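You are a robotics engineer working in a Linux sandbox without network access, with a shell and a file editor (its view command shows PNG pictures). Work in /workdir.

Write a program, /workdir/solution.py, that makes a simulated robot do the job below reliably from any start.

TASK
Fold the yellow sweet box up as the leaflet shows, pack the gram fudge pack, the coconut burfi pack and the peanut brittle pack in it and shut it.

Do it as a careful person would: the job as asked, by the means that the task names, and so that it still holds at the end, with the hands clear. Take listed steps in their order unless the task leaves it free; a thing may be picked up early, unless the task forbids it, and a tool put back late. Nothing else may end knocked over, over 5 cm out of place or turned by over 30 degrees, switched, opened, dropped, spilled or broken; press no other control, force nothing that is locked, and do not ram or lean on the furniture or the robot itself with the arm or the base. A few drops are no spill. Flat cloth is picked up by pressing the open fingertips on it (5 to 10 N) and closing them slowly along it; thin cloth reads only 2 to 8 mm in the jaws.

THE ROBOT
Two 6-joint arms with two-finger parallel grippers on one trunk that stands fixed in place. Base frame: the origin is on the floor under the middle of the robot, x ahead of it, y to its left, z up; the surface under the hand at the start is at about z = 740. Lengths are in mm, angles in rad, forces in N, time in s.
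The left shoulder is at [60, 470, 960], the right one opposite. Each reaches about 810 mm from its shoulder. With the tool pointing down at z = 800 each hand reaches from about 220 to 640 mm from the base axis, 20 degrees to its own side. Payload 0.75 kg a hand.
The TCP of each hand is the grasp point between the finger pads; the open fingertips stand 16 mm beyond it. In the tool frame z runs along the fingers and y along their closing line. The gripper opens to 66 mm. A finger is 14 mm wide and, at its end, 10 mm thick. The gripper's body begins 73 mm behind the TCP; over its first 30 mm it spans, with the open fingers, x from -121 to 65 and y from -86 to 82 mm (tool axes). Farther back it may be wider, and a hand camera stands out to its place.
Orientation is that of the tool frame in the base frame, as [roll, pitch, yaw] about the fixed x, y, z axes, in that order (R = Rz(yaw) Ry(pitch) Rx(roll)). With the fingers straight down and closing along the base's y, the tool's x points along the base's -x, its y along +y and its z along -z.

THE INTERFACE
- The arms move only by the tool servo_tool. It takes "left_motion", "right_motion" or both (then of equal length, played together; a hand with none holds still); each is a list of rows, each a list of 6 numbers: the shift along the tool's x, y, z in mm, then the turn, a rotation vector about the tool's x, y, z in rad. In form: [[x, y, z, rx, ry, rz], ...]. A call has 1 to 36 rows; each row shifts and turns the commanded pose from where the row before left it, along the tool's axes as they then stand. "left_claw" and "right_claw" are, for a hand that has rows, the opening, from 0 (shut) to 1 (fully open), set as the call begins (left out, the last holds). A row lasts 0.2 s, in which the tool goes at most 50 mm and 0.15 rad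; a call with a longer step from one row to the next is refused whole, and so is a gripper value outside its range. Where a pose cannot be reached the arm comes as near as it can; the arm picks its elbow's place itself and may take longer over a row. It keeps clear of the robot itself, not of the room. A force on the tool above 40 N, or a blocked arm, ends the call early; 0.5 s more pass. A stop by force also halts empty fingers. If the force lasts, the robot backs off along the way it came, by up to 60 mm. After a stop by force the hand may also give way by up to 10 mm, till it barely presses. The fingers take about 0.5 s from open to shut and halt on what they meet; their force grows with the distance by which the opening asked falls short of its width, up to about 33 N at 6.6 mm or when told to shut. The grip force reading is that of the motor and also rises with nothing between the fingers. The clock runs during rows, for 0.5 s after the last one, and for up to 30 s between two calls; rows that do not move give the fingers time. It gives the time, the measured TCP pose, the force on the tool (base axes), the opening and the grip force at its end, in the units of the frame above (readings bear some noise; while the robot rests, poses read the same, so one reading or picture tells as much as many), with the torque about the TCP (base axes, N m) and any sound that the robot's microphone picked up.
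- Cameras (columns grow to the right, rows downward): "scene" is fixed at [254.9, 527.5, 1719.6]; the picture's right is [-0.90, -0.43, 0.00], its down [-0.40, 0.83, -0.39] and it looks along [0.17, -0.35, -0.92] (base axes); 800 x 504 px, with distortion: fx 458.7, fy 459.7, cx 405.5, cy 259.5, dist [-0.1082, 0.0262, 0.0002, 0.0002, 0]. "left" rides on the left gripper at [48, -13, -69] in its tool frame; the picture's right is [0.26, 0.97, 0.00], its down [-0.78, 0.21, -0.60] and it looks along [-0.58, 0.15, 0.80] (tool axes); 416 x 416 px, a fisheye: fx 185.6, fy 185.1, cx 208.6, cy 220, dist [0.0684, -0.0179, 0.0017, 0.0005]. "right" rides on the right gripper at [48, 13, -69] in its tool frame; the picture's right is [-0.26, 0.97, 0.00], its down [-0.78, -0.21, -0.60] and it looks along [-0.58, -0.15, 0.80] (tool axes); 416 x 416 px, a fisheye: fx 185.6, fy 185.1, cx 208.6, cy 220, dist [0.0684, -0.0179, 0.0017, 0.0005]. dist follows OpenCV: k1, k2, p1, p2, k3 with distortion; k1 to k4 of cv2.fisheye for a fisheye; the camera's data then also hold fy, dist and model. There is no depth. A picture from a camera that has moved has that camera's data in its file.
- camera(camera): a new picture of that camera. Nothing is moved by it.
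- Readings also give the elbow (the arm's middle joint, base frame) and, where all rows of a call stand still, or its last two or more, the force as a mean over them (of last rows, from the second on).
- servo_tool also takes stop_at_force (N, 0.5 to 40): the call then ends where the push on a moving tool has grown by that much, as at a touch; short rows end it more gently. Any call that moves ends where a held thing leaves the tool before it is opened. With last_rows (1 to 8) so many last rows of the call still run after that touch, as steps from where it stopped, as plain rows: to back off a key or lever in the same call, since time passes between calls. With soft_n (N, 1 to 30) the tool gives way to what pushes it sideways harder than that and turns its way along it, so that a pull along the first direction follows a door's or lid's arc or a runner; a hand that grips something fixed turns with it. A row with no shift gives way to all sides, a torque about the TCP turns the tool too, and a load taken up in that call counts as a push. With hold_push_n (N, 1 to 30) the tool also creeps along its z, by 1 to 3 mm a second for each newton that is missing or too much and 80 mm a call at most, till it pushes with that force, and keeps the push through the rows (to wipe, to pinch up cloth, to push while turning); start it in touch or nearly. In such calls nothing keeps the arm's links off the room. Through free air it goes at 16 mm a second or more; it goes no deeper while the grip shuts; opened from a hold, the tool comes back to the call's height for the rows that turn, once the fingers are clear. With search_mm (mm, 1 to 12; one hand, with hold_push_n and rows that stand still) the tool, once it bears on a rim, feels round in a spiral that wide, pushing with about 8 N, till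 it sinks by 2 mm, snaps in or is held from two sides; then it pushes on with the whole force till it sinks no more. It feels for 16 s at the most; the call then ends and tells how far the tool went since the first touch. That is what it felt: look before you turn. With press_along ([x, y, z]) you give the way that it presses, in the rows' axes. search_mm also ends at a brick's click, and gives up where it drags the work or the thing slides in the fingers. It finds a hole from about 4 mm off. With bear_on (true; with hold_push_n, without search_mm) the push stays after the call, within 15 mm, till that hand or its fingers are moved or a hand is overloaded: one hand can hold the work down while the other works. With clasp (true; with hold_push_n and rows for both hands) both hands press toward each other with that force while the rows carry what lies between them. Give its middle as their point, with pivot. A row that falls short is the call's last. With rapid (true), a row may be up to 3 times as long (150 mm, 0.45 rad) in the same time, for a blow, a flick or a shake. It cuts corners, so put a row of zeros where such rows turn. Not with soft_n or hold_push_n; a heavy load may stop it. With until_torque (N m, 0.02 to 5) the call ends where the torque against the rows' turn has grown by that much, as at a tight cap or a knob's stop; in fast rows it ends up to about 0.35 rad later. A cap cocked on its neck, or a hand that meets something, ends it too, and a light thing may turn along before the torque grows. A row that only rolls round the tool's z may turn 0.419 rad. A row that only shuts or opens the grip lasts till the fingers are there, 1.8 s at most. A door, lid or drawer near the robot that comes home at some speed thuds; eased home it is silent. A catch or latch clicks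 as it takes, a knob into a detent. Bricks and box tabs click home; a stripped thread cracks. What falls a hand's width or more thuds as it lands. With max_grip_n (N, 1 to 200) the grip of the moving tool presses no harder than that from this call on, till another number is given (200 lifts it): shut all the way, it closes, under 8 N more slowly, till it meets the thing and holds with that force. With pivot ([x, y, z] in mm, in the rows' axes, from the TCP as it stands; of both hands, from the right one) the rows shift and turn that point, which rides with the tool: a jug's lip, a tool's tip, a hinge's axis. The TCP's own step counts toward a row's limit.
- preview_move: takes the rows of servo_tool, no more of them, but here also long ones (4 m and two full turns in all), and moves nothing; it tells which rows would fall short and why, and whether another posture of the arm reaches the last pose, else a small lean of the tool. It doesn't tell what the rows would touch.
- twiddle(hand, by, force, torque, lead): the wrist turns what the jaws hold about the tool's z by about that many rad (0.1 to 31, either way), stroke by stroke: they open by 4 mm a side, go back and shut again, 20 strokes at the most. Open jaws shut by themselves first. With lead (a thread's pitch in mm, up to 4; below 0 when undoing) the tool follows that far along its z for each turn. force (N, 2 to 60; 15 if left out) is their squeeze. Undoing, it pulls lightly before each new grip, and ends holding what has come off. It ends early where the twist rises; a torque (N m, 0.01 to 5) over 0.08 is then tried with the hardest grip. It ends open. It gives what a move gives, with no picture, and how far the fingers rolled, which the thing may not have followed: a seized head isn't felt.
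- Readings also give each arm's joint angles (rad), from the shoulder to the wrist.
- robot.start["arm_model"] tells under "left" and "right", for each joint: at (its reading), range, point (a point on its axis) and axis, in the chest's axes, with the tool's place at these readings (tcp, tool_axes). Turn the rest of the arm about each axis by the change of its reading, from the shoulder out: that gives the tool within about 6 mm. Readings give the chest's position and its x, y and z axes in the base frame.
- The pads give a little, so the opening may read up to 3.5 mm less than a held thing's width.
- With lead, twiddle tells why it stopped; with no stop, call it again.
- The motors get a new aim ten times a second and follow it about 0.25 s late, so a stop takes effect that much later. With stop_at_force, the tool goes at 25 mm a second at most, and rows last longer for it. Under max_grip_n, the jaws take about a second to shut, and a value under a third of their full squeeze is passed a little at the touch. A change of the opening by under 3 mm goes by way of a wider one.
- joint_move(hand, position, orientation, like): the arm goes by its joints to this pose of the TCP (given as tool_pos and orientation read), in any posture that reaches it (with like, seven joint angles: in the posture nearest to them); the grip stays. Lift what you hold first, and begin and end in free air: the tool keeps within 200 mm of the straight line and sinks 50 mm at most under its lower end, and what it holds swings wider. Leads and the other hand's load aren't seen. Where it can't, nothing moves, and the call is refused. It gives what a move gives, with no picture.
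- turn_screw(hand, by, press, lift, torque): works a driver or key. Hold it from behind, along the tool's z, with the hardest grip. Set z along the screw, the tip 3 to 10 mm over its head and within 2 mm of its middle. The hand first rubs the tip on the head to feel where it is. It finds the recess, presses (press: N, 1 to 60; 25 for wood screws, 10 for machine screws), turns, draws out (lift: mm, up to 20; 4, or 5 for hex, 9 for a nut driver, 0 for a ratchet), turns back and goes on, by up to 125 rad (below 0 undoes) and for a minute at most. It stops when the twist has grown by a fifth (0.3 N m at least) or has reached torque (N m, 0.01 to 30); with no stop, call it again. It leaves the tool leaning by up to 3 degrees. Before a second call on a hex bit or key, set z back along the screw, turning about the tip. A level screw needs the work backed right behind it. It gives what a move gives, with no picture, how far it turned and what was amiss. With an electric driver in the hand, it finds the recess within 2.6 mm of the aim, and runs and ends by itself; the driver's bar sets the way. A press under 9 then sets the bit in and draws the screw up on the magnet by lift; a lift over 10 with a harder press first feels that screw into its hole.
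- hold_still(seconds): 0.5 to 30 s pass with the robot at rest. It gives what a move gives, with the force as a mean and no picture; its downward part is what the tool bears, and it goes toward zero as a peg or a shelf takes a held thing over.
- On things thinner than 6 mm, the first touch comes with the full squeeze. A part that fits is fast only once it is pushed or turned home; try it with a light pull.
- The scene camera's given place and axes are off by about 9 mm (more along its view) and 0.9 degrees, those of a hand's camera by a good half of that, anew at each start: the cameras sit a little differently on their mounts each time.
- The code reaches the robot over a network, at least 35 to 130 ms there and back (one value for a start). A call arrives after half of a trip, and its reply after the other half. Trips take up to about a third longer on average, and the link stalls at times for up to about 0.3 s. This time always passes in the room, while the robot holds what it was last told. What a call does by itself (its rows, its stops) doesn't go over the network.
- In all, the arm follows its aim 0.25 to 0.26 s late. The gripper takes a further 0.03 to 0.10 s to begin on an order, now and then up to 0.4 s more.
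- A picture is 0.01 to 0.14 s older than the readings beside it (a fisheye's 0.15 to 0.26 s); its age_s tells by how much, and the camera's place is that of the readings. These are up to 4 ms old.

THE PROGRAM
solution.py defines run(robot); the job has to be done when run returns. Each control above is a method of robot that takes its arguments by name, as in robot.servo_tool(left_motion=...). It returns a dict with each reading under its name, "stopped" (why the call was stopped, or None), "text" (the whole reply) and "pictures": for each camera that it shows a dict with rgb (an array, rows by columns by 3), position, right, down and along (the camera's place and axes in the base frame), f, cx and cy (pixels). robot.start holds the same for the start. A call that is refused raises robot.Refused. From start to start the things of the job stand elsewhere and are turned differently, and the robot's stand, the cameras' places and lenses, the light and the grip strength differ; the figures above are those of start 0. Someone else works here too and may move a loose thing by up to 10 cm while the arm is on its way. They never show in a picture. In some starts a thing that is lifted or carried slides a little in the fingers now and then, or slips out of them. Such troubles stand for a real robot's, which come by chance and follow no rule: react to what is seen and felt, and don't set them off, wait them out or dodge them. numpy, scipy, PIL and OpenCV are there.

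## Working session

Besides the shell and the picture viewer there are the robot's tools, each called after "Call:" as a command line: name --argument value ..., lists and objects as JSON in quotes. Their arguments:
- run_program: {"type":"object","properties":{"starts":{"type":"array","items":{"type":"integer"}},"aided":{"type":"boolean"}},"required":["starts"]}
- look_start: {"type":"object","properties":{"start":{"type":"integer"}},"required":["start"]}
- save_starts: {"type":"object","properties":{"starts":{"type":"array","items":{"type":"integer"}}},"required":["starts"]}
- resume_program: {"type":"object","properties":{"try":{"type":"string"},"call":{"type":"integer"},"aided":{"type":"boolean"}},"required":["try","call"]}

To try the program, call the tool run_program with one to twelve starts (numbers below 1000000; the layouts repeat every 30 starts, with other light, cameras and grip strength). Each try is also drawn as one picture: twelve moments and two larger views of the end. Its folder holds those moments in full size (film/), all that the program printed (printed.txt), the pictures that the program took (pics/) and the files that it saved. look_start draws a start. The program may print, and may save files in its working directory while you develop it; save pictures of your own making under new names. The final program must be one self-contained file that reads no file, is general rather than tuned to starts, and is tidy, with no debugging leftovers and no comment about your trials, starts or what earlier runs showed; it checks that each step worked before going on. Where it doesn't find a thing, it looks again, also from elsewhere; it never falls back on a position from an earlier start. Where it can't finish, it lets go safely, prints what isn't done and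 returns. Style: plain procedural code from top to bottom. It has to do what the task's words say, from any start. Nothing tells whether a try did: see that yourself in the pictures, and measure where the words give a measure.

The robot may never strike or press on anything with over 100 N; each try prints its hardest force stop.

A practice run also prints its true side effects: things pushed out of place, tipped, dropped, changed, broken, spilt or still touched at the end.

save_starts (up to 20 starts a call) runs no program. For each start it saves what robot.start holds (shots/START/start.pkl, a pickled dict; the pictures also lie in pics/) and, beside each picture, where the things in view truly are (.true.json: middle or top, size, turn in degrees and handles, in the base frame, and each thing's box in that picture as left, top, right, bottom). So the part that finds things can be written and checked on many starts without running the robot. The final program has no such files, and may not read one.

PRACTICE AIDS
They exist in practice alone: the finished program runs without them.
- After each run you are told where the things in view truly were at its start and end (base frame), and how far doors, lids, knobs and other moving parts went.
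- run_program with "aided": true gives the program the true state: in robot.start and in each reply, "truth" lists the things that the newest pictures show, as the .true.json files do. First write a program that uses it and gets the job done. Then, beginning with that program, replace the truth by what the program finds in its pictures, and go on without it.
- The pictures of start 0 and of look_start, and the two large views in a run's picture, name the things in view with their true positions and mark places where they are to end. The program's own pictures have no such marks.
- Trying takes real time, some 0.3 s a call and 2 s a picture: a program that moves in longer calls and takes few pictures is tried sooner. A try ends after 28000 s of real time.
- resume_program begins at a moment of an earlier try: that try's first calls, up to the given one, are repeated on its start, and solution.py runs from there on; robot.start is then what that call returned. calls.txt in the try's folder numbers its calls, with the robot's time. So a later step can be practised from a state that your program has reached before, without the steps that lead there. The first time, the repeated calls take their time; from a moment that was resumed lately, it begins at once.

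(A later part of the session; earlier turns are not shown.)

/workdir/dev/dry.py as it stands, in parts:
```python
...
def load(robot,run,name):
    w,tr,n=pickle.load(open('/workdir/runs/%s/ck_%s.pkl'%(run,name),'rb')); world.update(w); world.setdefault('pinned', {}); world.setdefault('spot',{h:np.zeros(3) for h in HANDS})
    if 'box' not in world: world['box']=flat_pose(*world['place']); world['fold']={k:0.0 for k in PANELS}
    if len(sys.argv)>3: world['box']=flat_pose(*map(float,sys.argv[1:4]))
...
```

```bash
cd /workdir; cat dev/h.py dev/dry.py dev/off.py dev/e17.py; cat b lastlog tr; ls runs | tail -5; ls ck
```

```text
# ---------------------------------------------------------------- practice harness
import pickle, time, os, re
np.set_printoptions(precision=1, suppress=True, linewidth=220)
TR = {}
def log(*a, **k):
    with open('log.txt', 'a') as f: print(*a, file=f, **k)
def short(n): return n.replace('yellow sweet box', 'box').replace('box ', '')
STRICT = [True]
import traceback
def where():
    return '>'.join('%s:%d' % (f.name, f.lineno) if i else f.name for i, f in enumerate(traceback.extract_stack()) if f.filename.endswith('solution.py') and f.name not in ('f', 'where', 'trace', 'play', 'run', '<module>'))
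def trace(n, k, rep):
    world['reply'] = rep
    with open('trace.txt', 'a') as f:
        for h in HANDS:
            if h + '_motion' not in k: continue
            B = ebox() if 'bias' in world and 'box' in TR else world['box']
            txt = rep['text']; short = 'SHORT' if ('fell short' in txt or 'falls short' in txt or 'not reach' in txt) else ''
            print(n, h[0], re.sub(r':\d+', '', where()), len(k[h + '_motion']), 'tip', apply(inverse(B) @ true_pose(h), (0, 0, 16)), 'miss', (true_pose(h) - aimed_pose(h))[:3, 3] @ B[:3, :3], 'F', force(h) @ B[:3, :3], 'g', gap(h), short, angles() if 'box' in TR else '', file=f)
class Counting:
    def __init__(s, r): s.r = r; s.n = 0; s.start = r.start; s.Refused = r.Refused; s.note(r.start)
    def note(s, rep):
        for t in rep.get('truth', []) or []: TR[short(t['name'])] = dict(t, n=s.n)
    def __getattr__(s, name):
        def f(**k):
            rep = getattr(s.r, name)(**k); s.n += 1; s.note(rep)
            if name == 'servo_tool' and 'box' in world: trace(s.n, k, rep)
            if rep.get('stopped'):
                log('  STOP', s.n, rep['stopped'][:90], where())
                if STRICT[0] and 'passed its limit' in rep['stopped']: raise SystemExit
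            if any('out of reach' in key for key in rep):
                log('  SHORT', s.n, [rep[key] for key in rep if 'out of reach' in key], where()); raise SystemExit
            txt = rep.get('text', '')
            for l in txt.split('\n'):
                if 'sound' in l.lower() or 'click' in l.lower() or 'thud' in l.lower(): log('  SND', s.n, l[:150], [k for k in rep if 'sound' in k or 'hear' in k])
            return rep
        return f
def abbr(k): return ''.join(w[0] for w in k.split()) if k != 'lid' else k
def tbox():
    b = TR['box']; return flat_pose(b['centre'][0], b['centre'][1], b['yaw'])
def angles(n=None):
    n = world['robot'].n - 1 if n is None else n
    s = ' '.join('%s=%.0f%s' % (abbr(k), v['now'], '' if v['n'] > n else '?') for k, v in sorted(TR.items()) if 'now' in v and abs(v['now']) > 0.6)
    b = TR['box']; return s + ' | box %s yaw %s tilt %s%s' % ([int(v) for v in b['centre']], int(b['yaw']), b['tilt'], '' if b['n'] > n else '?')
def save(name):
    w = {k: v for k, v in world.items() if k not in ('robot',)}
    w['reply'] = {k: v for k, v in w['reply'].items() if k != 'pictures'}
    run = os.path.basename(os.getcwd())
    pickle.dump((w, TR, world['robot'].n), open('ck_%s.pkl' % name, 'wb')); log('== checkpoint', name, 'call', world['robot'].n, 't', world['reply']['time'])
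def load(robot, run, name):
    w, tr, n = pickle.load(open('/workdir/runs/%s/ck_%s.pkl' % (run, name), 'rb'))
    world.update(w); world.setdefault('pinned', {}); world.setdefault('spot', {h: np.zeros(3) for h in HANDS}); TR.update(tr); world['robot'] = Counting(robot); world['robot'].n = n
    if 'left_tool_pos' in robot.start:
        log('resume diff', np.array(robot.start['left_tool_pos']) - w['reply']['left_tool_pos'], np.array(robot.start['right_tool_pos']) - w['reply']['right_tool_pos'])
def force(h): return np.array(world['reply'][h + '_ft_force'])
def btip(h, spot=(0, 0, TIP)): return apply(inverse(tbox()) @ true_pose(h), spot)
def bias():
    world['bias'] = flat_pose(*world['place']) @ inverse(tbox())
def ebox(): return world['bias'] @ tbox()
def etip(h, spot=(0, 0, TIP)): return apply(inverse(ebox()) @ true_pose(h), spot)
def in_box(point, along, closing, spot=(0, 0, TIP), box=None):
    return (ebox() if box is None else box) @ tool_at(point, tool_axes(along, closing), spot)
def best_flip(h, p):
    a, b = p, p @ pose(axes=rot_z(np.pi))
    return min((a, b), key=lambda x: abs(joints_for(h, x)[5]))
def down_on(h, p, grip=None, f=3):
    swing(h, raised(p, 60), grip=grip); move(h, raised(p, 6)); settle(h); move(h, p, step=3); press(h, -f * UP)
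def tname(n):
    side, _, rest = n.partition(' ')
    if n in ('front', 'back'): return n + ' wall'
    if n == 'tuck': return 'tuck flap'
    if n == 'lid': return n
    return side + ' ' + {'outer': 'outer wall', 'top': 'wall top', 'inner': 'inner wall', 'wing': 'lid wing'}.get(rest, rest)
NOBS = [0]
def truth_state():
    return ebox(), {n: TR.get(tname(n), {}).get('now', 0.0) for n in PANELS}
def observe(y=0.0, **expected):
    before = (world.get('box'), dict(world.get('fold', {})))
    if 'box' not in world: world['box'] = ebox()
    n0 = world['robot'].n
    pics = look_round(y) + [look('scene')]
    world['box'], world['fold'] = truth_state()
    fresh = {n: TR.get(tname(n), {}).get('n', -1) > n0 for n in PANELS}
    NOBS[0] += 1
    pickle.dump(dict(pics=[{k: v for k, v in p.items() if k not in ('smooth', 'bright', 'yellow')} for p in pics], before=before, box=world['box'], fold=world['fold'], fresh=fresh,
                     cal={k: world[k] for k in ('offset', 'mount', 'shoulder')}, where=where(), expected=expected), open('obs_%02d.pkl' % NOBS[0], 'wb'))
    log('obs%d' % NOBS[0], angles(n0))
def miss(h): return (true_pose(h) - aimed_pose(h))[:3, 3]
def report(h, poses):
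    q = None
    for p in poses:
        q = joints_for(h, p); e = np.linalg.norm((forward(h, q) - p)[:3, 3])
        log('   q', q, 'tip', p[:3, 3], ('OUT %.0f' % e if e > 0.5 else '') + (' LIMIT' if np.any(q > JOINT_HIGH) or np.any(q < JOINT_LOW) else ''))
"""dry run of solution.py: no robot, ideal tracking; observe(**expected) sets folds. usage: dry.py [x y yaw]"""
import sys, pickle, traceback, numpy as np
G={'__name__':'dry'}; exec(compile(open('/workdir/solution.py').read(),'solution.py','exec'),G)
globals().update({k:v for k,v in G.items() if k!='__name__'})
def grid(x,y,z): return np.array(np.meshgrid(x,y,z)).reshape(3,-1).T
def body(hand):
    sy=-13 if hand=='left' else 13
    return {'rail':grid([-20,20],np.linspace(-86,86,9),[-103,-73]),'fish':grid([40,65],[sy-20,sy,sy+20],[-105,-70]),'d405':grid([-121,-90,-60],[-25,0,25],[-130,-100,-75]),'finger':np.array([(x,y*(G['OPEN'][hand]/2+5+0.3*(16-z)),z) for x in (-7,7) for y in (-1,1) for z in (16,-10,-40)]),'motor':grid([-30,30],[-35,35],[-230,-200,-160,-120])}
def panel_dist(P):
    out={}
    for name,T in panel_poses(world['box'],world['fold']).items():
        c=PANELS[name][3]; L=apply(inverse(T),P)
        d=np.array([max(0,-cv2.pointPolygonTest(c.astype(np.float32),(float(x),float(y)),True)) for x,y in L[:,:2]])
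        out[name]=np.hypot(d,L[:,2]).min()
    k=min(out,key=out.get); return out[k],k
def play(paths,grips=None,**k):
    G['OPEN'].update(grips or {})
    for h,path in paths.items():
        worst={}
        for q in path[::2]+[path[-1]]:
            p=forward(h,q); o=[x for x in HANDS if x!=h][0]; O=apply(aimed_pose(o),np.vstack(list(body(o).values())))
            for n,v in body(h).items():
                P=apply(p,v); z=(P[:,2]-np.where(P[:,0]<190,833,740)).min()
                if n=='finger' and 'swing' not in G['where'](): continue
                d,pn=panel_dist(P); oo=np.linalg.norm(P[:,None]-O,axis=2).min()
                for key,val,lim in ((n+'/ground',z,15),(n+'/'+pn,d,12),(n+'/other',oo,30)):
                    if val<lim: worst[key]=min(worst.get(key,99),round(float(val)))
        q=np.array(path); room=min((q-JOINT_LOW).min(),(JOINT_HIGH-q).min())
        if 'slide' in G['where'](): worst={}
        if worst or room<0.05: print(h,G['where']().replace('>move','')[-60:],'room %.2f'%room,worst)
        world['aim'][h]=path[-1]
    return True
def observe(y=0.0,**k): G['look_round'](y); world['fold'].update({n.replace('_',' '):v for n,v in k.items()})
def load(robot,run,name):
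    w,tr,n=pickle.load(open('/workdir/runs/%s/ck_%s.pkl'%(run,name),'rb')); world.update(w); world.setdefault('pinned', {}); world.setdefault('spot',{h:np.zeros(3) for h in HANDS})
    if 'box' not in world: world['box']=flat_pose(*world['place']); world['fold']={k:0.0 for k in PANELS}
    if len(sys.argv)>3: world['box']=flat_pose(*map(float,sys.argv[1:4]))
G['OPEN']={'left':66,'right':66}
nop=lambda *a,**k:0
G.update(play=play,observe=observe,load=load,settle=nop,press=nop,pause=nop,look=nop,bias=nop,log=nop,angles=nop,miss=nop,save=nop,report=nop,btip=nop,etip=nop,snap=nop,true_pose=aimed_pose)
oj=G['room_in_joints']
try: G['run'](None); print('dry ok')
except G['Trouble'] as e:
    tb=e.__traceback__; names=[]
    while tb: f=tb.tb_frame; names.append('%s:%d'%(f.f_code.co_name,tb.tb_lineno)); tb=tb.tb_next
    print('TROUBLE',e,names[1:]); L=f.f_locals
    way=L.get('way') or [L.get('goal')]
    for p in way[::max(1,len(way)//6)]+[way[-1]]: print(np.round(joints_for(L['hand'],p),2),p[:3,3].round())
"""offline helpers: exec the sources with a nominal robot"""
import glob, pickle, numpy as np
src=''.join(open(f).read() for f in sorted(glob.glob('/workdir/src/[a-y]_*.py')))
exec(src)
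np.set_printoptions(precision=2, suppress=True, linewidth=200)
w,tr,n=pickle.load(open('/workdir/runs/010_start0/ck_cal.pkl','rb')); world.update(w)
world['fold']={k:0.0 for k in PANELS}
def grid(x,y,z): return np.array(np.meshgrid(x,y,z)).reshape(3,-1).T
def body(hand, g=66):
    sy=-13 if hand=='left' else 13
    pts={'rail':grid([-20,20],np.linspace(-86,86,9),[-103,-73]),'fish':grid([40,65],[sy-20,sy,sy+20],[-105,-70]),'d405':grid([-121,-90,-60],[-25,0,25],[-130,-100,-75]),
         'motor':grid([-30,30],[-35,35],[-230,-200,-160,-120])}
    return pts
def clear(hand,p):
    """lowest height over table / platform of hand parts"""
    out={}
    for k,v in body(hand).items():
        P=apply(p,v); h=P[:,2]-np.where(P[:,0]<190,833,740); out[k]=int(h.min())
    return out
def show(hand, poses, tag=''):
    for p in poses:
        q=joints_for(hand,p); print(tag,'q',q,'tcp',p[:3,3].round(),'room %.2f'%room_in_joints(hand,[p]),clear(hand,p))
def run(robot):
    load(robot, '010_start0', 'cal'); look('scene'); bias(); observe()
    pin('right', (215, 30), 7); pin('left', (0, 190), 7); slide(HANDS, flat_pose(340, 320, -87)); let_up('left'); let_up('right', 20)
    pin('right', (225, 0), 18, OPENING); observe(200)
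    raise_back_wall(); let_up('right', 30); observe(back=87, lid=-20, left_wing=-8)
    for i in range(3):
        if world['box'][0, 3] > 430: break
        pin('left', (50, -30), 8); slide(['left'], pose((442 - world['box'][0, 3], 320 - world['box'][1, 3], 0)) @ world['box'], 8); let_up('left', 130); observe()
    pin('right', (225, 0), 18, OPENING); observe()
    save('back')
    raise_front_wall(150); observe(front=87)
    save('walls')
#!/bin/bash
cd /workdir; cat src/[a-y]_*.py dev/h.py "$@" > solution.py; python3 -c "import ast;ast.parse(open('/workdir/solution.py').read())"
#!/bin/bash
n=$(ls /workdir/runs | sort -V | tail -1 | cut -d_ -f1)
for d in /workdir/runs/${n}_*; do echo "## $d"; cut -c1-${1:-220} $d/log.txt; grep -v '^$' $d/printed.txt | tail -8 | cut -c1-300; done
#!/bin/bash
n=$(ls /workdir/runs | sort -V | tail -1 | cut -d_ -f1)
d=$(ls -d /workdir/runs/${n}_start${3:-*} | head -1)
awk -v a=$1 -v b=$2 '$1>=a && $1<=b' $d/trace.txt | sed 's/  */ /g; s/\[ /[/g; s/ \]/]/g; s/>move//; s/\.0,/,/g; s/\.0\]/]/g' | cut -c1-${4:-230}
033_start0
034_start0
035_start0
036_start0
037_start0
```

View /workdir/start0/pics/000_scene.png

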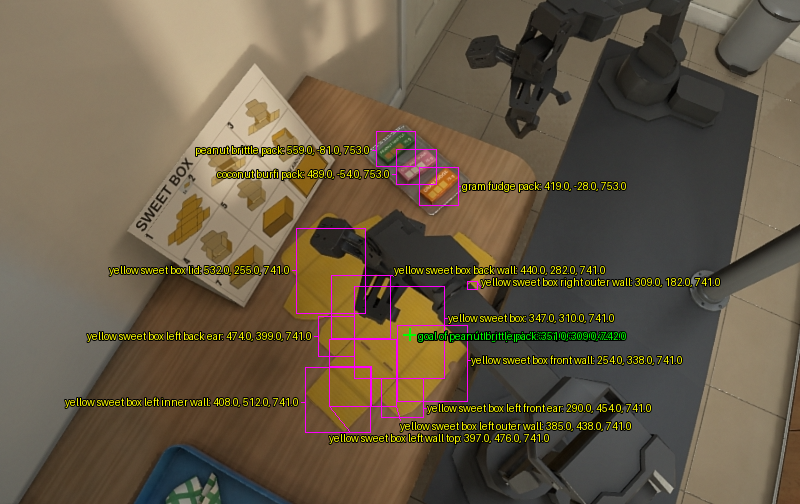

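```bash
cd /workdir; ls runs/037_start0 runs/037_start0/film | head -50; ./lastlog; cat shots/0/pics/000_scene.true.json | python3 -c "
import json,sys
d=json.load(sys.stdin)
for t in (d if isinstance(d,list) else d.get('things',d)): print(str(t)[:260])"
```

```text
runs/037_start0:
calls.txt
film
film.png
log.txt
obs_01.pkl
obs_02.pkl
obs_03.pkl
pics
printed.txt
solution.py
trace.txt

runs/037_start0/film:
00_80s.png
01_89s.png
02_92s.png
03_103s.png
04_110s.png
05_123s.png
06_130s.png
07_140s.png
08_148s.png
09_163s.png
10_172s.png
11_187s.png
## /workdir/runs/037_start0
resume diff [-0.2  0.3  0.3] [-0.3  0.5  0.2]
obs1  | box [347, 310, 741] yaw -107 tilt 0
obs2  | box [347, 321, 741] yaw -92 tilt 0
obs3 llw=34 | box [351, 319, 741] yaw -93 tilt 0
shut 1.7 [1.5 2.  3.2]
  STOP 117 stopped in row 1 (left hand): the force on the tool passed its limit at 40 N (the readings raise_back_wall:808>bend_back:794>settle:306>move:275
{'name': 'yellow sweet box', 'centre': [347.0, 310.0, 741.0], 'size': [194.0, 122.0, 2.0], 'yaw': -107.0, 'tilt': 0, 'foot_top_z': [740.0, 742.0], 'box': [354, 286, 444, 378]}
{'name': 'gram fudge pack', 'centre': [419.0, -28.0, 753.0], 'size': [95.0, 42.0, 18.0], 'yaw': -109.0, 'tilt': 0, 'foot_top_z': [744.0, 762.0], 'box': [419, 167, 458, 205]}
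{'name': 'yellow sweet box inside', 'top': [351.0, 309.0, 742.0], 'size': [152.0, 96.0], 'yaw': -107.0}
{'name': 'coconut burfi pack', 'centre': [489.0, -54.0, 753.0], 'size': [95.0, 42.0, 18.0], 'yaw': -114.0, 'tilt': 0, 'foot_top_z': [744.0, 762.0], 'box': [396, 149, 436, 184]}
{'name': 'peanut brittle pack', 'centre': [559.0, -81.0, 753.0], 'size': [95.0, 42.0, 18.0], 'yaw': -110.0, 'tilt': 0, 'foot_top_z': [744.0, 762.0], 'box': [376, 131, 415, 166]}
{'name': 'yellow sweet box back wall', 'centre': [440.0, 282.0, 741.0], 'moves': 'turns', 'axis': [-0.29, -0.96, 0.0], 'pivot': [406.0, 293.0, 741.0], 'now': -0.0, 'shut_open': [90.0, 0.0], 'box': [331, 275, 390, 338]}
{'name': 'yellow sweet box front wall', 'centre': [254.0, 338.0, 741.0], 'moves': 'turns', 'axis': [0.29, 0.96, 0.0], 'pivot': [288.0, 328.0, 741.0], 'now': 0.0, 'shut_open': [90.0, 0.0], 'box': [397, 325, 467, 401]}
{'name': 'yellow sweet box left outer wall', 'centre': [385.0, 438.0, 741.0], 'moves': 'turns', 'axis': [0.96, -0.29, 0.0], 'pivot': [375.0, 403.0, 741.0], 'now': -0.0, 'shut_open': [90.0, 0.0], 'box': [329, 339, 396, 406]}
{'name': 'yellow sweet box left back ear', 'centre': [474.0, 399.0, 741.0], 'handles': [[476.0, 421.0, 741.0]], 'moves': 'turns', 'axis': [0.96, -0.29, 0.0], 'pivot': [468.0, 372.0, 741.0], 'now': 0.0, 'shut_open': [90.0, 0.0], 'box': [318, 316, 354, 356]}
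{'name': 'yellow sweet box left front ear', 'centre': [290.0, 454.0, 741.0], 'handles': [[300.0, 474.0, 741.0]], 'moves': 'turns', 'axis': [0.96, -0.29, 0.0], 'pivot': [280.0, 429.0, 741.0], 'now': -0.0, 'shut_open': [90.0, 0.0], 'box': [381, 378, 423, 417]}
{'name': 'yellow sweet box left wall top', 'centre': [397.0, 476.0, 741.0], 'moves': 'turns', 'axis': [0.96, -0.29, 0.0], 'pivot': [396.0, 473.0, 741.0], 'now': 0.0, 'shut_open': [90.0, 0.0], 'box': [329, 366, 371, 406]}
{'name': 'yellow sweet box right outer wall', 'centre': [309.0, 182.0, 741.0], 'moves': 'turns', 'axis': [-0.96, 0.29, 0.0], 'pivot': [319.0, 217.0, 741.0], 'now': 0.0, 'shut_open': [90.0, 0.0], 'box': [467, 281, 477, 289]}
{'name': 'yellow sweet box right back ear', 'centre': [404.0, 166.0, 741.0], 'handles': [[394.0, 146.0, 741.0]], 'moves': 'turns', 'axis': [-0.96, 0.29, 0.0], 'pivot': [414.0, 192.0, 741.0], 'now': 0.0, 'shut_open': [90.0, 0.0]}
{'name': 'yellow sweet box right front ear', 'centre': [220.0, 221.0, 741.0], 'handles': [[217.0, 199.0, 741.0]], 'moves': 'turns', 'axis': [-0.96, 0.29, 0.0], 'pivot': [226.0, 248.0, 741.0], 'now': -0.0, 'shut_open': [90.0, 0.0]}
{'name': 'yellow sweet box left inner wall', 'centre': [408.0, 512.0, 741.0], 'handles': [[416.0, 539.0, 741.0]], 'moves': 'turns', 'axis': [0.96, -0.29, 0.0], 'pivot': [397.0, 478.0, 741.0], 'now': 0.0, 'shut_open': [90.0, 0.0], 'box': [305, 367, 370, 432]}
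{'name': 'yellow sweet box lid', 'centre': [532.0, 255.0, 741.0], 'moves': 'turns', 'axis': [-0.29, -0.96, 0.0], 'pivot': [475.0, 272.0, 741.0], 'now': -0.0, 'shut_open': [90.0, 0.0], 'box': [296, 228, 365, 313]}
```

```bash
cd /workdir; ./b dev/e17.py; python3 dev/dry.py
```

```text
dry ok
```

Call:
resume_program --try "010_start0" --call 46 --aided true

```text
start 0: the program ran to its end; ended at 337 s after 171 calls; force stops 0; side effects: sweet box right inner is still touched; picture: runs/038_start0/film.png
truly, at the start (base frame, mm): yellow sweet box middle [347.0, 310.0, 741.0], turned -107.0 degrees; gram fudge pack middle [419.0, -28.0, 753.0], turned -109.0 degrees; yellow sweet box inside top [351.0, 309.0, 742.0], turned -107.0 degrees; coconut burfi pack middle [489.0, -54.0, 753.0], turned -114.0 degrees; peanut brittle pack middle [559.0, -81.0, 753.0], turned -110.0 degrees; yellow sweet box back wall middle [440.0, 282.0, 741.0], turned to -0.0 degrees (shut 90.0, open 0.0); yellow sweet box front wall middle [254.0, 338.0, 741.0], turned to 0.0 degrees (shut 90.0, open 0.0); yellow sweet box left outer wall middle [385.0, 438.0, 741.0], turned to -0.0 degrees (shut 90.0, open 0.0); yellow sweet box left back ear middle [474.0, 399.0, 741.0], turned to 0.0 degrees (shut 90.0, open 0.0); yellow sweet box left front ear middle [290.0, 454.0, 741.0], turned to -0.0 degrees (shut 90.0, open 0.0); yellow sweet box left wall top middle [397.0, 476.0, 741.0], turned to 0.0 degrees (shut 90.0, open 0.0); yellow sweet box right outer wall middle [309.0, 182.0, 741.0], turned to 0.0 degrees (shut 90.0, open 0.0); yellow sweet box right back ear middle [404.0, 166.0, 741.0], turned to 0.0 degrees (shut 90.0, open 0.0); yellow sweet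 box right front ear middle [220.0, 221.0, 741.0], turned to -0.0 degrees (shut 90.0, open 0.0); yellow sweet box left inner wall middle [408.0, 512.0, 741.0], turned to 0.0 degrees (shut 90.0, open 0.0); yellow sweet box lid middle [532.0, 255.0, 741.0], turned to -0.0 degrees (shut 90.0, open 0.0)
truly, at the end (base frame, mm): yellow sweet box middle [460.0, 315.0, 741.0], turned -96.0 degrees; gram fudge pack middle [419.0, -28.0, 753.0], turned -109.0 degrees; yellow sweet box inside top [464.0, 314.0, 742.0], turned -96.0 degrees; coconut burfi pack middle [489.0, -54.0, 753.0], turned -114.0 degrees; peanut brittle pack middle [559.0, -81.0, 753.0], turned -110.0 degrees; yellow sweet box right inner wall middle [436.0, 105.0, 741.0], turned to 0.3 degrees (shut 90.0, open 0.0); yellow sweet box right wall top middle [441.0, 143.0, 741.0], turned to -0.3 degrees (shut 90.0, open 0.0); yellow sweet box right outer wall middle [445.0, 182.0, 741.0], turned to -0.0 degrees (shut 90.0, open 0.0); yellow sweet box right back ear middle [523.0, 187.0, 773.0], turned to -19.0 degrees (shut 90.0, open 0.0); yellow sweet box right front ear middle [351.0, 205.0, 742.0], turned to 1.2 degrees (shut 90.0, open 0.0); small steel tray middle [489.0, -54.0, 744.0], turned -111.0 degrees; yellow sweet box left lid wing middle [564.0, 419.0, 870.0], turned to -3.4 degrees (shut 90.0, open 0.0); yellow sweet box right lid wing middle [537.0, 191.0, 871.0], turned to 0.1 degrees (shut 90.0, open 0.0); yellow sweet box lid middle [550.0, 305.0, 870.0], turned to -2.3 degrees (shut 90.0, open 0.0); yellow sweet box left front ear middle [378.0, 446.0, 741.0], turned to 0.2 degrees (shut 90.0, open 0.0); yellow sweet box left outer wall middle [474.0, 448.0, 741.0], turned to 0.1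 degrees (shut 90.0, open 0.0)
truly, parts that move: yellow sweet box back wall turns from 90 (shut) to 0 (open) degrees: -0 at the start, -0 to 88.2 on the way, 78.2 at the end; yellow sweet box front wall turns from 90 (shut) to 0 (open) degrees: 0 at the start, 0 to 14.5 on the way, 0 at the end; yellow sweet box left outer wall turns from 90 (shut) to 0 (open) degrees: -0 at the start, -0 to 0.6 on the way, 0.1 at the end; yellow sweet box left back ear turns from 90 (shut) to 0 (open) degrees: 0 at the start, -38.9 to 0.1 on the way, -18.9 at the end; yellow sweet box left front ear turns from 90 (shut) to 0 (open) degrees: -0 at the start, -0 to 1 on the way, 0.2 at the end; yellow sweet box left wall top turns from 90 (shut) to 0 (open) degrees: 0 at the start, 0 to 0 on the way, -0 at the end; yellow sweet box right outer wall turns from 90 (shut) to 0 (open) degrees: 0 at the start, -1.6 to 4 on the way, -0 at the end; yellow sweet box right back ear turns from 90 (shut) to 0 (open) degrees: 0 at the start, -38.9 to 0.2 on the way, -19 at the end
```

```bash
cd /workdir; ./lastlog; ./tr 100 175 | cut -c1-210
```

```text
## /workdir/runs/038_start0
resume diff [-0.2  0.3  0.3] [-0.3  0.5  0.2]
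obs1  | box [347, 310, 741] yaw -107 tilt 0
obs2  | box [346, 318, 741] yaw -93 tilt 0
obs3 llw=33 | box [350, 316, 741] yaw -94 tilt 0
shut 1.5 [3.  1.3 3.5]
[-0.1  2.3  5.9] 1.6 bw=81? lbe=-39 lfe=1 llw=-30 lid=-11 rbe=-39 rfe=1? row=-1 | box [350, 316, 742] yaw -94 tilt 0
obs4 bw=88 lbe=-19? lfe=1 llw=-4 lid=-4 rbe=-19 rfe=1 | box [351, 319, 741] yaw -94 tilt 0
obs5 bw=80 lbe=-19 lfe=1? llw=-4 lid=-2 rbe=-19 rfe=1 | box [417, 318, 741] yaw -91 tilt 0
obs6 bw=79 lbe=-19 lfe=1 llw=-3 lid=-2 rbe=-19 rfe=1 | box [438, 320, 741] yaw -91 tilt 0
obs7 bw=79 lbe=-19? lfe=1 llw=-3 lid=-2 rbe=-19 rfe=1 | box [435, 316, 741] yaw -91 tilt 0
== checkpoint back call 184 t 276.6
obs8 bw=78 lbe=-19? llw=-3 lid=-2 rbe=-19 rfe=1 | box [460, 315, 741] yaw -96 tilt 0
[-2.5  2.7 -0.2] bw=78 lbe=-19? llw=-3? lid=-2 rbe=-19 rfe=1 | box [460, 315, 741] yaw -96 tilt 0
obs9 bw=78 lbe=-19? llw=-3 lid=-2 rbe=-19 rfe=1 | box [460, 315, 741] yaw -96 tilt 0
== checkpoint walls call 217 t 336.4
100 l raise_back_wall 4 tip [-184. 196.5 138.5] miss [-2. -1.1 -4.6] F [0.5 0.5 -5.4] g 0.0 llw=33 | box [350, 316, 741] yaw -94 tilt 0
101 l raise_back_wall>observe>look_round>swing 19 tip [47.3 105.8 172.3] miss [0.9 -0.9 2.3] F [5.4 11.5 -0.2] g 66.1 llw=33 | box [350, 316, 741] yaw -94 tilt 0
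104 l raise_back_wall>observe>look_round>swing 6 tip [-116. 143.8 171.6] miss [-1.9 -0.2 1.6] F [0.2 -0.6 -4.4] g 66.1 llw=33 | box [350, 316, 741] yaw -94 tilt 0
108 l raise_back_wall>bend_back>swing 16 tip [-174. 14.5 146.9] miss [1.7 -1. -1.3] F [-0. -0.9 2.6] g 46.3 llw=33? | box [349, 316, 741] yaw -94 tilt 0
109 l raise_back_wall>bend_back 9 tip [-132.3 189.9 66.3] miss [-1.3 0.7 10.] F [-3.3 11.9 -1.3] g 46.3 llw=33 | box [349, 316, 741] yaw -94 tilt 0
110 l raise_back_wall>bend_back>settle 1 tip [-127.7 188.3 54.6] miss [3.3 -0.7 -1.9] F [2.5 -15.9 2.1] g 46.3 llw=33 | box [349, 316, 741] yaw -94 tilt 0
111 l raise_back_wall>bend_back>settle 1 tip [-129.7 190.4 54.9] miss [1.3 1.3 -1.5] F [4.2 -15.3 2.2] g 46.3 llw=33 | box [349, 316, 741] yaw -94 tilt 0
112 l raise_back_wall>bend_back>settle 1 tip [-132.7 187.5 53.4] miss [-1.8 -1.5 -3.1] F [-1.4 11.6 -4.7] g 46.3 llw=33 | box [349, 316, 741] yaw -94 tilt 0
113 l raise_back_wall>bend_back 7 tip [-106. 174.8 22.] miss [-4. 2.8 2.7] F [-4.2 15.6 -1.5] g 46.0 llw=33 | box [349, 316, 741] yaw -94 tilt 0
114 l raise_back_wall>bend_back>set_grip 3 tip [-103.5 175. 22.8] miss [-1.5 2.9 3.5] F [-3.4 9.5 -0.1] g 1.5 llw=52 | box [349, 316, 741] yaw -94 tilt 0
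115 l raise_back_wall>bend_back 11 tip [-105.7 136.4 88.8] miss [-2.3 2.5 -0.5] F [-4.2 11.9 -5.5] g 1.5 bw=36 llw=38 lid=9 rfe=1 row=1 | box [346, 316, 743] yaw -93 tilt 1
116 l raise_back_wall>bend_back 11 tip [-112.8 71.7 113.7] miss [-3.5 4.1 2.3] F [-0.7 6.3 5.8] g 1.5 bw=81 llw=15 rfe=1 | box [346, 316, 741] yaw -93 tilt 0
117 l raise_back_wall>bend_back 22 tip [-111. -21.8 77.9] miss [-3.3 2.8 13.2] F [-8.4 -5.3 23.8] g 1.6 bw=81? lbe=-9 lfe=1 llw=-29 lid=-3 rbe=-9 rfe=1? row=-2 | box [349, 316, 742] yaw -94 tilt 0
118 l raise_back_wall>bend_back>press 2 tip [-110.6 -23.5 75.3] miss [-2.7 1.2 10.8] F [-4.2 -9. 25.7] g 1.6 bw=81? lbe=-18 lfe=1 llw=-30 lid=-6 rbe=-18 rfe=1? riw=1 row=-2 | box [349, 316, 742] yaw -94 tilt 0
120 l raise_back_wall>bend_back 11 tip [-112.9 75. 113.4] miss [-2.8 0.1 3.4] F [1.1 -8.1 8.] g 1.5 bw=88 lbe=-19 lfe=1? llw=-14 lid=-4 rbe=-19 rfe=1 | box [350, 316, 741] yaw -94 tilt 0
121 l raise_back_wall>bend_back>set_grip 3 tip [-113. 75.3 113.5] miss [-2.8 0.5 3.5] F [1. -2.8 0.3] g 46.5 bw=88 lbe=-19 lfe=1? llw=-4 lid=-4 rbe=-19 rfe=1 | box [350, 316, 741] yaw -94 tilt 0
122 l raise_back_wall>bend_back 7 tip [-173.4 18.4 152.5] miss [-3. 2.9 -2.5] F [-4.8 7.8 -4.3] g 46.5 bw=88? lbe=-19 lfe=1? llw=-4 lid=-4? rbe=-19 rfe=1 | box [350, 316, 741] yaw -94 tilt 0
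123 l raise_back_wall>bend_back>stand_by>swing 14 tip [-109.7 -49.9 170.3] miss [0.1 0.1 0.3] F [0. 7.7 1.] g 65.9 bw=88? lbe=-19? lfe=1 llw=-4 lid=-4 rbe=-19 rfe=1 | box [350, 316, 741] yaw -94 tilt 0
124 r let_up>press 6 tip [215.9 17.9 9.4] miss [-3. -0.2 4.4] F [5.2 -2.5 -1.2] g 65.9 bw=88? lbe=-19? lfe=1 llw=-4 lid=-4 rbe=-19 rfe=1 | box [351, 319, 741] yaw -94 tilt 0
125 r let_up 2 tip [215.6 17.1 31.6] miss [-3.4 -1. -3.4] F [-13.8 5.2 -6.] g 65.9 bw=88? lbe=-19? lfe=1 llw=-4 lid=-4 rbe=-19 rfe=1 | box [351, 319, 741] yaw -94 tilt 0
126 l observe>look_round>swing 6 tip [53.6 -89.9 167.] miss [0.6 0.9 -3.] F [-5.5 -5.9 -1.6] g 65.9 bw=88 lbe=-19? lfe=1? llw=-4? lid=-4 rbe=-19 rfe=1 | box [351, 319, 741] yaw -94 tilt 0
129 l observe>look_round>swing 6 tip [-105.9 -51.4 170.3] miss [1. -0.6 0.3] F [0.8 6.3 -1.7] g 65.9 bw=88? lbe=-19? lfe=1 llw=-4 lid=-4 rbe=-19 rfe=1 | box [351, 319, 741] yaw -94 tilt 0
133 l pin>set_down>swing 6 tip [42.9 -31.1 59.2] miss [-7. -1.1 -2.4] F [-4.3 -5.8 3.4] g 0.0 bw=88 lbe=-19? lfe=1 llw=-4? lid=-4 rbe=-19 rfe=1 | box [351, 319, 741] yaw -94 tilt 0
134 l pin>set_down 3 tip [46.7 -30.5 6.8] miss [-3.2 -0.5 -0.8] F [-1.3 0.4 4.8] g 0.0 bw=88 lbe=-19? lfe=1 llw=-4? lid=-4 rbe=-19 rfe=1 | box [351, 319, 741] yaw -94 tilt 0
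135 l pin>set_down>settle 1 tip [50.1 -30.4 5.7] miss [0.1 -0.4 -1.9] F [-5.2 -5. 2.8] g 0.0 bw=88 lbe=-19? lfe=1 llw=-4? lid=-4 rbe=-19 rfe=1 | box [351, 319, 741] yaw -94 tilt 0
136 l pin>set_down>settle 1 tip [51.7 -29.5 8.7] miss [1.7 0.5 1.1] F [0.1 -0.6 -6.] g 0.0 bw=88 lbe=-19? lfe=1 llw=-4? lid=-4 rbe=-19 rfe=1 | box [351, 319, 741] yaw -94 tilt 0
137 l pin>set_down>settle 1 tip [51.1 -30.3 7.] miss [1. -0.3 -0.6] F [0.9 0.1 4.6] g 0.0 bw=88 lbe=-19? lfe=1 llw=-4? lid=-4 rbe=-19 rfe=1 | box [351, 319, 741] yaw -94 tilt 0
138 l pin>set_down 2 tip [50.7 -31.3 2.7] miss [0.7 -1.3 1.1] F [-0.2 -1.9 10.7] g 0.0 bw=88 lbe=-19? lfe=1 llw=-4? lid=-4 rbe=-19 rfe=1 | box [351, 319, 741] yaw -94 tilt 0
139 l pin>set_down>press 4 tip [50.6 -31.2 2.5] miss [0.5 -1.2 0.9] F [3.3 1.3 17.7] g 0.0 bw=88 lbe=-19? lfe=1 llw=-4? lid=-4 rbe=-19 rfe=1 | box [351, 319, 741] yaw -94 tilt 0
140 l slide>press 2 tip [50.1 -31.3 2.7] miss [-0. -0.4 1.1] F [-0.5 -9.3 13.] g 0.0 bw=88 lbe=-19? lfe=1 llw=-4? lid=-4 rbe=-19 rfe=1 | box [352, 319, 741] yaw -94 tilt 0
141 l slide 12 tip [47.4 -7.8 2.8] miss [-1.5 -3.1 0.3] F [-3.7 -10.5 8.9] g 0.0 bw=80 lbe=-19 lfe=1? llw=-4? lid=-2 rbe=-19 rfe=1 | box [415, 319, 741] yaw -91 tilt 0
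142 l slide 4 tip [48.1 -7.2 2.6] miss [-2.5 -2.7 0.1] F [-4.3 -10.6 10.7] g 0.0 bw=80 lbe=-19 lfe=1? llw=-4? lid=-2 rbe=-19 rfe=1 | box [418, 319, 741] yaw -91 tilt 0
143 l slide 3 tip [47.8 -9.5 3.] miss [-1.1 -2.8 0.5] F [2.9 8.1 -2.2] g 0.0 bw=80 lbe=-19 lfe=1? llw=-4? lid=-2 rbe=-19 rfe=1 | box [417, 319, 741] yaw -91 tilt 0
144 l let_up>press 4 tip [49.8 -6.2 6.7] miss [1.7 0.2 4.2] F [3.7 6. -4.6] g 0.0 bw=80 lbe=-19 lfe=1? llw=-4? lid=-2 rbe=-19 rfe=1 | box [417, 318, 741] yaw -91 tilt 0
145 l let_up 6 tip [49.2 -7.6 135.8] miss [1.1 -1. 3.3] F [0.5 0.6 -5.6] g 0.0 bw=80 lbe=-19? lfe=1? llw=-4 lid=-2 rbe=-19 rfe=1 | box [417, 318, 741] yaw -91 tilt 0
146 l observe>look_round>swing 3 tip [44.1 -65.5 171.6] miss [-0.8 0.9 1.6] F [5.2 8. -1.4] g 65.9 bw=80 lbe=-19? lfe=1? llw=-4? lid=-2 rbe=-19 rfe=1 | box [417, 318, 741] yaw -91 tilt 0
149 l observe>look_round>swing 6 tip [-110.7 -18.5 172.1] miss [2. -0.3 2.1] F [1.1 10.4 0.7] g 65.9 bw=80? lbe=-19 lfe=1? llw=-4 lid=-2 rbe=-19 rfe=1 | box [417, 318, 741] yaw -91 tilt 0
153 l pin>set_down>swing 7 tip [49.4 -32. 62.1] miss [-0.5 -1.8 0.5] F [-3. -6. 2.7] g 0.0 bw=80 lbe=-19? lfe=1 llw=-4? lid=-2 rbe=-19 rfe=1 | box [417, 318, 741] yaw -91 tilt 0
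154 l pin>set_down 3 tip [50.7 -30.6 8.7] miss [0.7 -0.6 1.1] F [0.3 2.6 4.2] g 0.0 bw=80 lbe=-19? lfe=1 llw=-4? lid=-2 rbe=-19 rfe=1 | box [417, 318, 741] yaw -91 tilt 0
155 l pin>set_down>settle 1 tip [50. -30.8 6.7] miss [0. -0.8 -0.9] F [0.7 0.7 3.4] g 0.0 bw=80 lbe=-19? lfe=1 llw=-4? lid=-2 rbe=-19 rfe=1 | box [417, 318, 741] yaw -91 tilt 0
156 l pin>set_down 2 tip [49.3 -30.3 2.8] miss [-0.7 -0.3 1.2] F [1. 0.1 9.2] g 0.0 bw=80 lbe=-19? lfe=1 llw=-4? lid=-2 rbe=-19 rfe=1 | box [417, 318, 741] yaw -91 tilt 0
157 l pin>set_down>press 4 tip [49.2 -30.1 2.6] miss [-0.8 -0.2 1.] F [1.4 0.1 17.8] g 0.0 bw=80 lbe=-19? lfe=1 llw=-4? lid=-2 rbe=-19 rfe=1 | box [417, 318, 741] yaw -91 tilt 0
158 l slide>press 2 tip [49.2 -30. 2.6] miss [-0.8 -0.1 1.] F [-2.1 -9.9 12.6] g 0.0 bw=80 lbe=-19? lfe=1 llw=-4? lid=-2 rbe=-19 rfe=1 | box [417, 318, 741] yaw -91 tilt 0
159 l slide 4 tip [49.4 -27.5 2.7] miss [-2.2 -2.5 0.1] F [-2.9 -11.3 11.] g 0.0 bw=79 lbe=-19? lfe=1 llw=-4? lid=-2 rbe=-19 rfe=1 | box [437, 320, 741] yaw -90 tilt 0
160 l slide 4 tip [49.4 -26.4 2.9] miss [-3.3 -1.9 0.3] F [-6.2 -11.8 13.] g 0.0 bw=79 lbe=-19? lfe=1 llw=-4? lid=-2 rbe=-19 rfe=1 | box [439, 319, 741] yaw -90 tilt 0
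161 l slide 3 tip [49.5 -27.2 2.9] miss [-2.5 -2.2 0.3] F [3.5 6. -2.7] g 0.0 bw=79 lbe=-19? lfe=1 llw=-4? lid=-2 rbe=-19 rfe=1 | box [438, 320, 741] yaw -91 tilt 0
162 l let_up>press 4 tip [51. -23.5 5.3] miss [-1.1 1.4 2.7] F [0.4 -1.1 -5.9] g 0.0 bw=79 lbe=-19? lfe=1 llw=-4? lid=-2 rbe=-19 rfe=1 | box [438, 320, 741] yaw -91 tilt 0
163 l let_up 6 tip [48.1 -26.2 134.1] miss [-4. -1.2 1.5] F [0.7 -0.1 -5.8] g 0.0 bw=79 lbe=-19? lfe=1? llw=-3 lid=-2 rbe=-19 rfe=1 | box [438, 320, 741] yaw -91 tilt 0
164 l observe>look_round>swing 3 tip [49.9 -86. 170.6] miss [-2.2 -1. 0.6] F [5.4 7.1 -2.9] g 65.7 bw=79 lbe=-19? lfe=1? llw=-3? lid=-2 rbe=-19 rfe=1 | box [438, 320, 741] yaw -91 tilt 0
167 l observe>look_round>swing 6 tip [-106.6 -44.9 173.4] miss [1.3 0.2 3.4] F [2.1 8.4 -0.6] g 65.7 bw=79? lbe=-19 lfe=1 llw=-3 lid=-2 rbe=-19 rfe=1 | box [438, 320, 741] yaw -91 tilt 0
171 r pin>set_down>swing 3 tip [219.1 2.8 69.6] miss [-1.2 -0.2 3.7] F [15.9 -10.1 2.8] g 65.9 bw=79? lbe=-19? lfe=1? llw=-3 lid=-2 rbe=-19 rfe=1 | box [438, 320, 741] yaw -91 tilt 0
172 r pin>set_down 3 tip [218.5 4.4 21.5] miss [-1.8 1.3 9.6] F [2.1 -1.7 3.4] g 65.9 bw=79? lbe=-19? lfe=1? llw=-3 lid=-2 rbe=-19 rfe=1 | box [438, 320, 741] yaw -91 tilt 0
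173 r pin>set_down>settle 1 tip [220.9 2.9 10.6] miss [0.5 -0.1 -1.3] F [4.3 -3.6 4.1] g 65.9 bw=79? lbe=-19? lfe=1? llw=-3 lid=-2 rbe=-19 rfe=1 | box [438, 320, 741] yaw -91 tilt 0
174 r pin>set_down>settle 1 tip [221.1 2.9 10.5] miss [0.7 -0.1 -1.4] F [-1.6 0.1 -4.2] g 65.9 bw=79? lbe=-19? lfe=1 llw=-3 lid=-2 rbe=-19 rfe=1 | box [438, 320, 741] yaw -91 tilt 0
175 r pin>set_down>settle 1 tip [220.8 3.1 11.] miss [0.4 0. -0.9] F [-5. 2.4 -5.1] g 65.9 bw=79? lbe=-19? lfe=1 llw=-3 lid=-2 rbe=-19 rfe=1 | box [438, 320, 741] yaw -91 tilt 0
```

View /workdir/runs/038_start0/film.png

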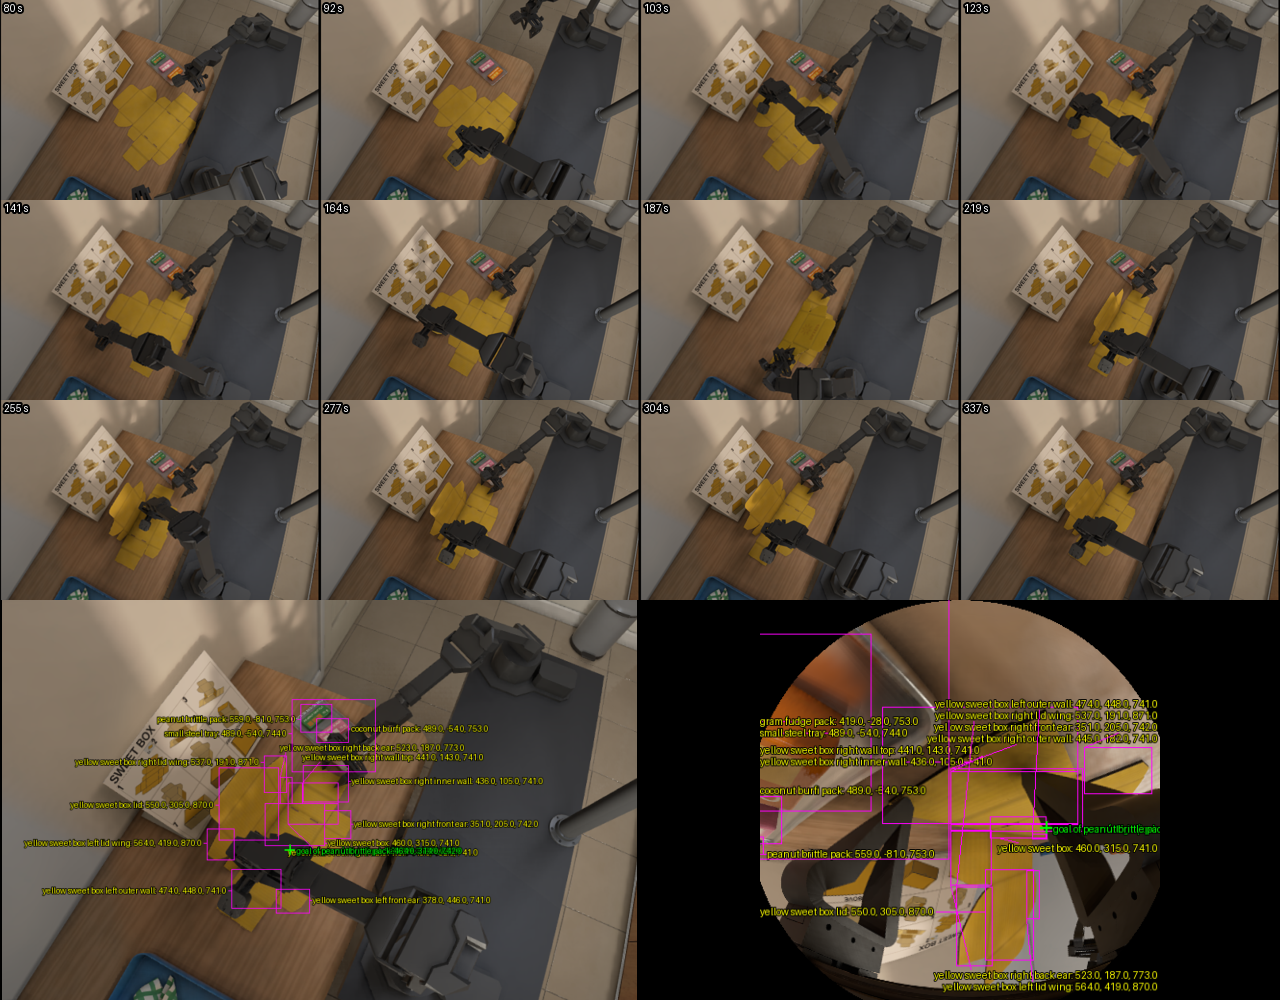

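```bash
cd /workdir; ./tr 176 214 | sed 's/bw=.*|/|/' | cut -c1-170; grep -n "fw=" runs/038_start0/trace.txt | head -3 | cut -c1-220
```

```text
176 r pin>set_down 2 tip [220.5 3.3 7.] miss [0.2 0.2 1.2] F [11.3 -6.4 4.4] g 65.9 | box [438, 320, 741] yaw -91 tilt 0
177 r pin>set_down>press 6 tip [219.9 3.3 6.4] miss [3.4 -1.5 0.7] F [-3. 3.8 22.] g 65.9 | box [436, 316, 741] yaw -91 tilt 0
178 l observe>look_round>swing 6 tip [42.7 -90.7 165.3] miss [-3.2 -3.4 -4.7] F [-4.5 -7.5 0.] g 65.7 | box [435, 316, 741] yaw -91 tilt 0
181 l observe>look_round>swing 6 tip [-113.6 -49.5 173.5] miss [0.4 -2.5 3.5] F [0.7 10.7 -0.5] g 65.7 | box [435, 316, 741] yaw -91 tilt 0
185 l raise_front_wall>lift_edge>set_down>swing 7 tip [32.5 -150.4 61.3] miss [-2.4 -1.1 1.] F [0.1 1.5 4.] g 0.0 | box [435, 316, 741] yaw -91 tilt 0
186 l raise_front_wall>lift_edge>set_down 3 tip [34.5 -151.2 6.4] miss [-0.4 -2. 0.1] F [2.4 1.1 5.] g 0.0 | box [435, 316, 741] yaw -91 tilt 0
187 l raise_front_wall>lift_edge>set_down>settle 1 tip [32.9 -149.9 6.1] miss [-2. -0.7 -0.2] F [-2.4 -4.9 2.3] g 0.0 | box [435, 316, 741] yaw -91 tilt 0
188 l raise_front_wall>lift_edge>set_down>settle 1 tip [34.7 -148. 5.5] miss [-0.3 1.2 -0.8] F [-3. -5.1 4.1] g 0.0 | box [435, 316, 741] yaw -91 tilt 0
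189 l raise_front_wall>lift_edge>set_down>settle 1 tip [35.8 -146.9 7.2] miss [0.8 2.2 0.9] F [0.3 1.4 -8.1] g 0.0 | box [435, 316, 741] yaw -91 tilt 0
190 l raise_front_wall>lift_edge>set_down 2 tip [36.3 -148.5 0.8] miss [1.2 0.7 0.5] F [1.2 0.9 4.2] g 0.0 | box [435, 316, 741] yaw -91 tilt 0
191 l raise_front_wall>lift_edge>set_down>press 2 tip [36.1 -148.7 0.3] miss [1. 0.5 -0.] F [2.1 3.6 5.9] g 0.0 | box [435, 316, 741] yaw -91 tilt 0
192 l raise_front_wall>lift_edge>press 3 tip [32.9 -142. 1.1] miss [-2.2 6.9 0.8] F [-1.5 -5.8 -1.5] g 0.0 | box [435, 316, 741] yaw -91 tilt 0
193 l raise_front_wall>lift_edge 4 tip [32.5 -141.6 0.4] miss [-4.1 2.8 0.1] F [-4.6 -15.2 10.] g 0.0 | box [439, 315, 741] yaw -92 tilt 0
194 l raise_front_wall>lift_edge 21 tip [36.6 -139.4 46.4] miss [-6.2 3.5 -0.6] F [-3.6 -9.2 -7.5] g 0.0 | box [458, 311, 776] yaw -96 tilt 13
196 l raise_front_wall>lift_edge 4 tip [51.9 -177.9 51.7] miss [1.6 1.5 3.4] F [4.5 7.8 -4.7] g 0.0 | box [460, 315, 741] yaw -96 tilt 0
197 l raise_front_wall 4 tip [50.6 -178. 150.] miss [0.3 1.4 1.7] F [1.2 0.4 -6.9] g 0.0 | box [460, 315, 741] yaw -96 tilt 0
198 l raise_front_wall>observe>look_round>swing 3 tip [56.3 -113.3 167.7] miss [-2.9 -2.9 -2.3] F [-3.5 -7.5 -1.8] g 66.0 | box [460, 315, 741] yaw -96 tilt 0
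201 l raise_front_wall>observe>look_round>swing 6 tip [-102.2 -85.8 171.5] miss [1.4 -1.4 1.5] F [0.1 10. 0.4] g 66.0 | box [460, 315, 741] yaw -96 tilt 0
205 l raise_front_wall>swing 6 tip [48.7 -178.7 114.5] miss [-1.4 -1.5 4.5] F [4.7 6.9 -1.7] g 0.0 | box [460, 315, 741] yaw -96 tilt 0
206 l raise_front_wall 9 tip [49. -180.3 7.5] miss [-0.9 -2.9 1.5] F [1. 2.6 4.8] g 0.0 | box [460, 315, 741] yaw -96 tilt 0
207 l raise_front_wall 30 tip [36.1 -48.9 27.3] miss [-2.4 -2.8 -0.2] F [-1.8 -6.9 3.] g 0.0 | box [460, 315, 741] yaw -96 tilt 0
209 l raise_front_wall 10 tip [44.2 -123.3 102.4] miss [-1.1 -0.9 2.4] F [3.7 8. -3.3] g 0.0 | box [460, 315, 741] yaw -96 tilt 0
210 l raise_front_wall>stand_by>swing 6 tip [-112.2 -55.4 171.5] miss [-2.3 -5.4 1.5] F [-0.2 -0.5 -5.7] g 66.1 | box [460, 315, 741] yaw -96 tilt 0
211 l observe>look_round>swing 6 tip [49.8 -92.9 173.6] miss [-0.1 -2.9 3.6] F [0.7 2.8 -0.9] g 66.1 | box [460, 315, 741] yaw -96 tilt 0
214 l observe>look_round>swing 6 tip [-109.4 -52.7 170.4] miss [0.5 -2.5 0.4] F [-0.2 -8.6 -1.9] g 66.1 | box [460, 315, 741] yaw -96 tilt 0
113:194 l raise_front_wall>lift_edge>move 21 tip [  36.6 -139.4   46.4] miss [-6.2  3.5 -0.6] F [-3.6 -9.2 -7.5] g 0.0  bw=79 fw=14 lbe=-19? lfe=1 llw=-3? lid=-2? rbe=-19 rfe=1 riw=6 row=2 rwt=5 | box [458, 311, 776] yaw
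```

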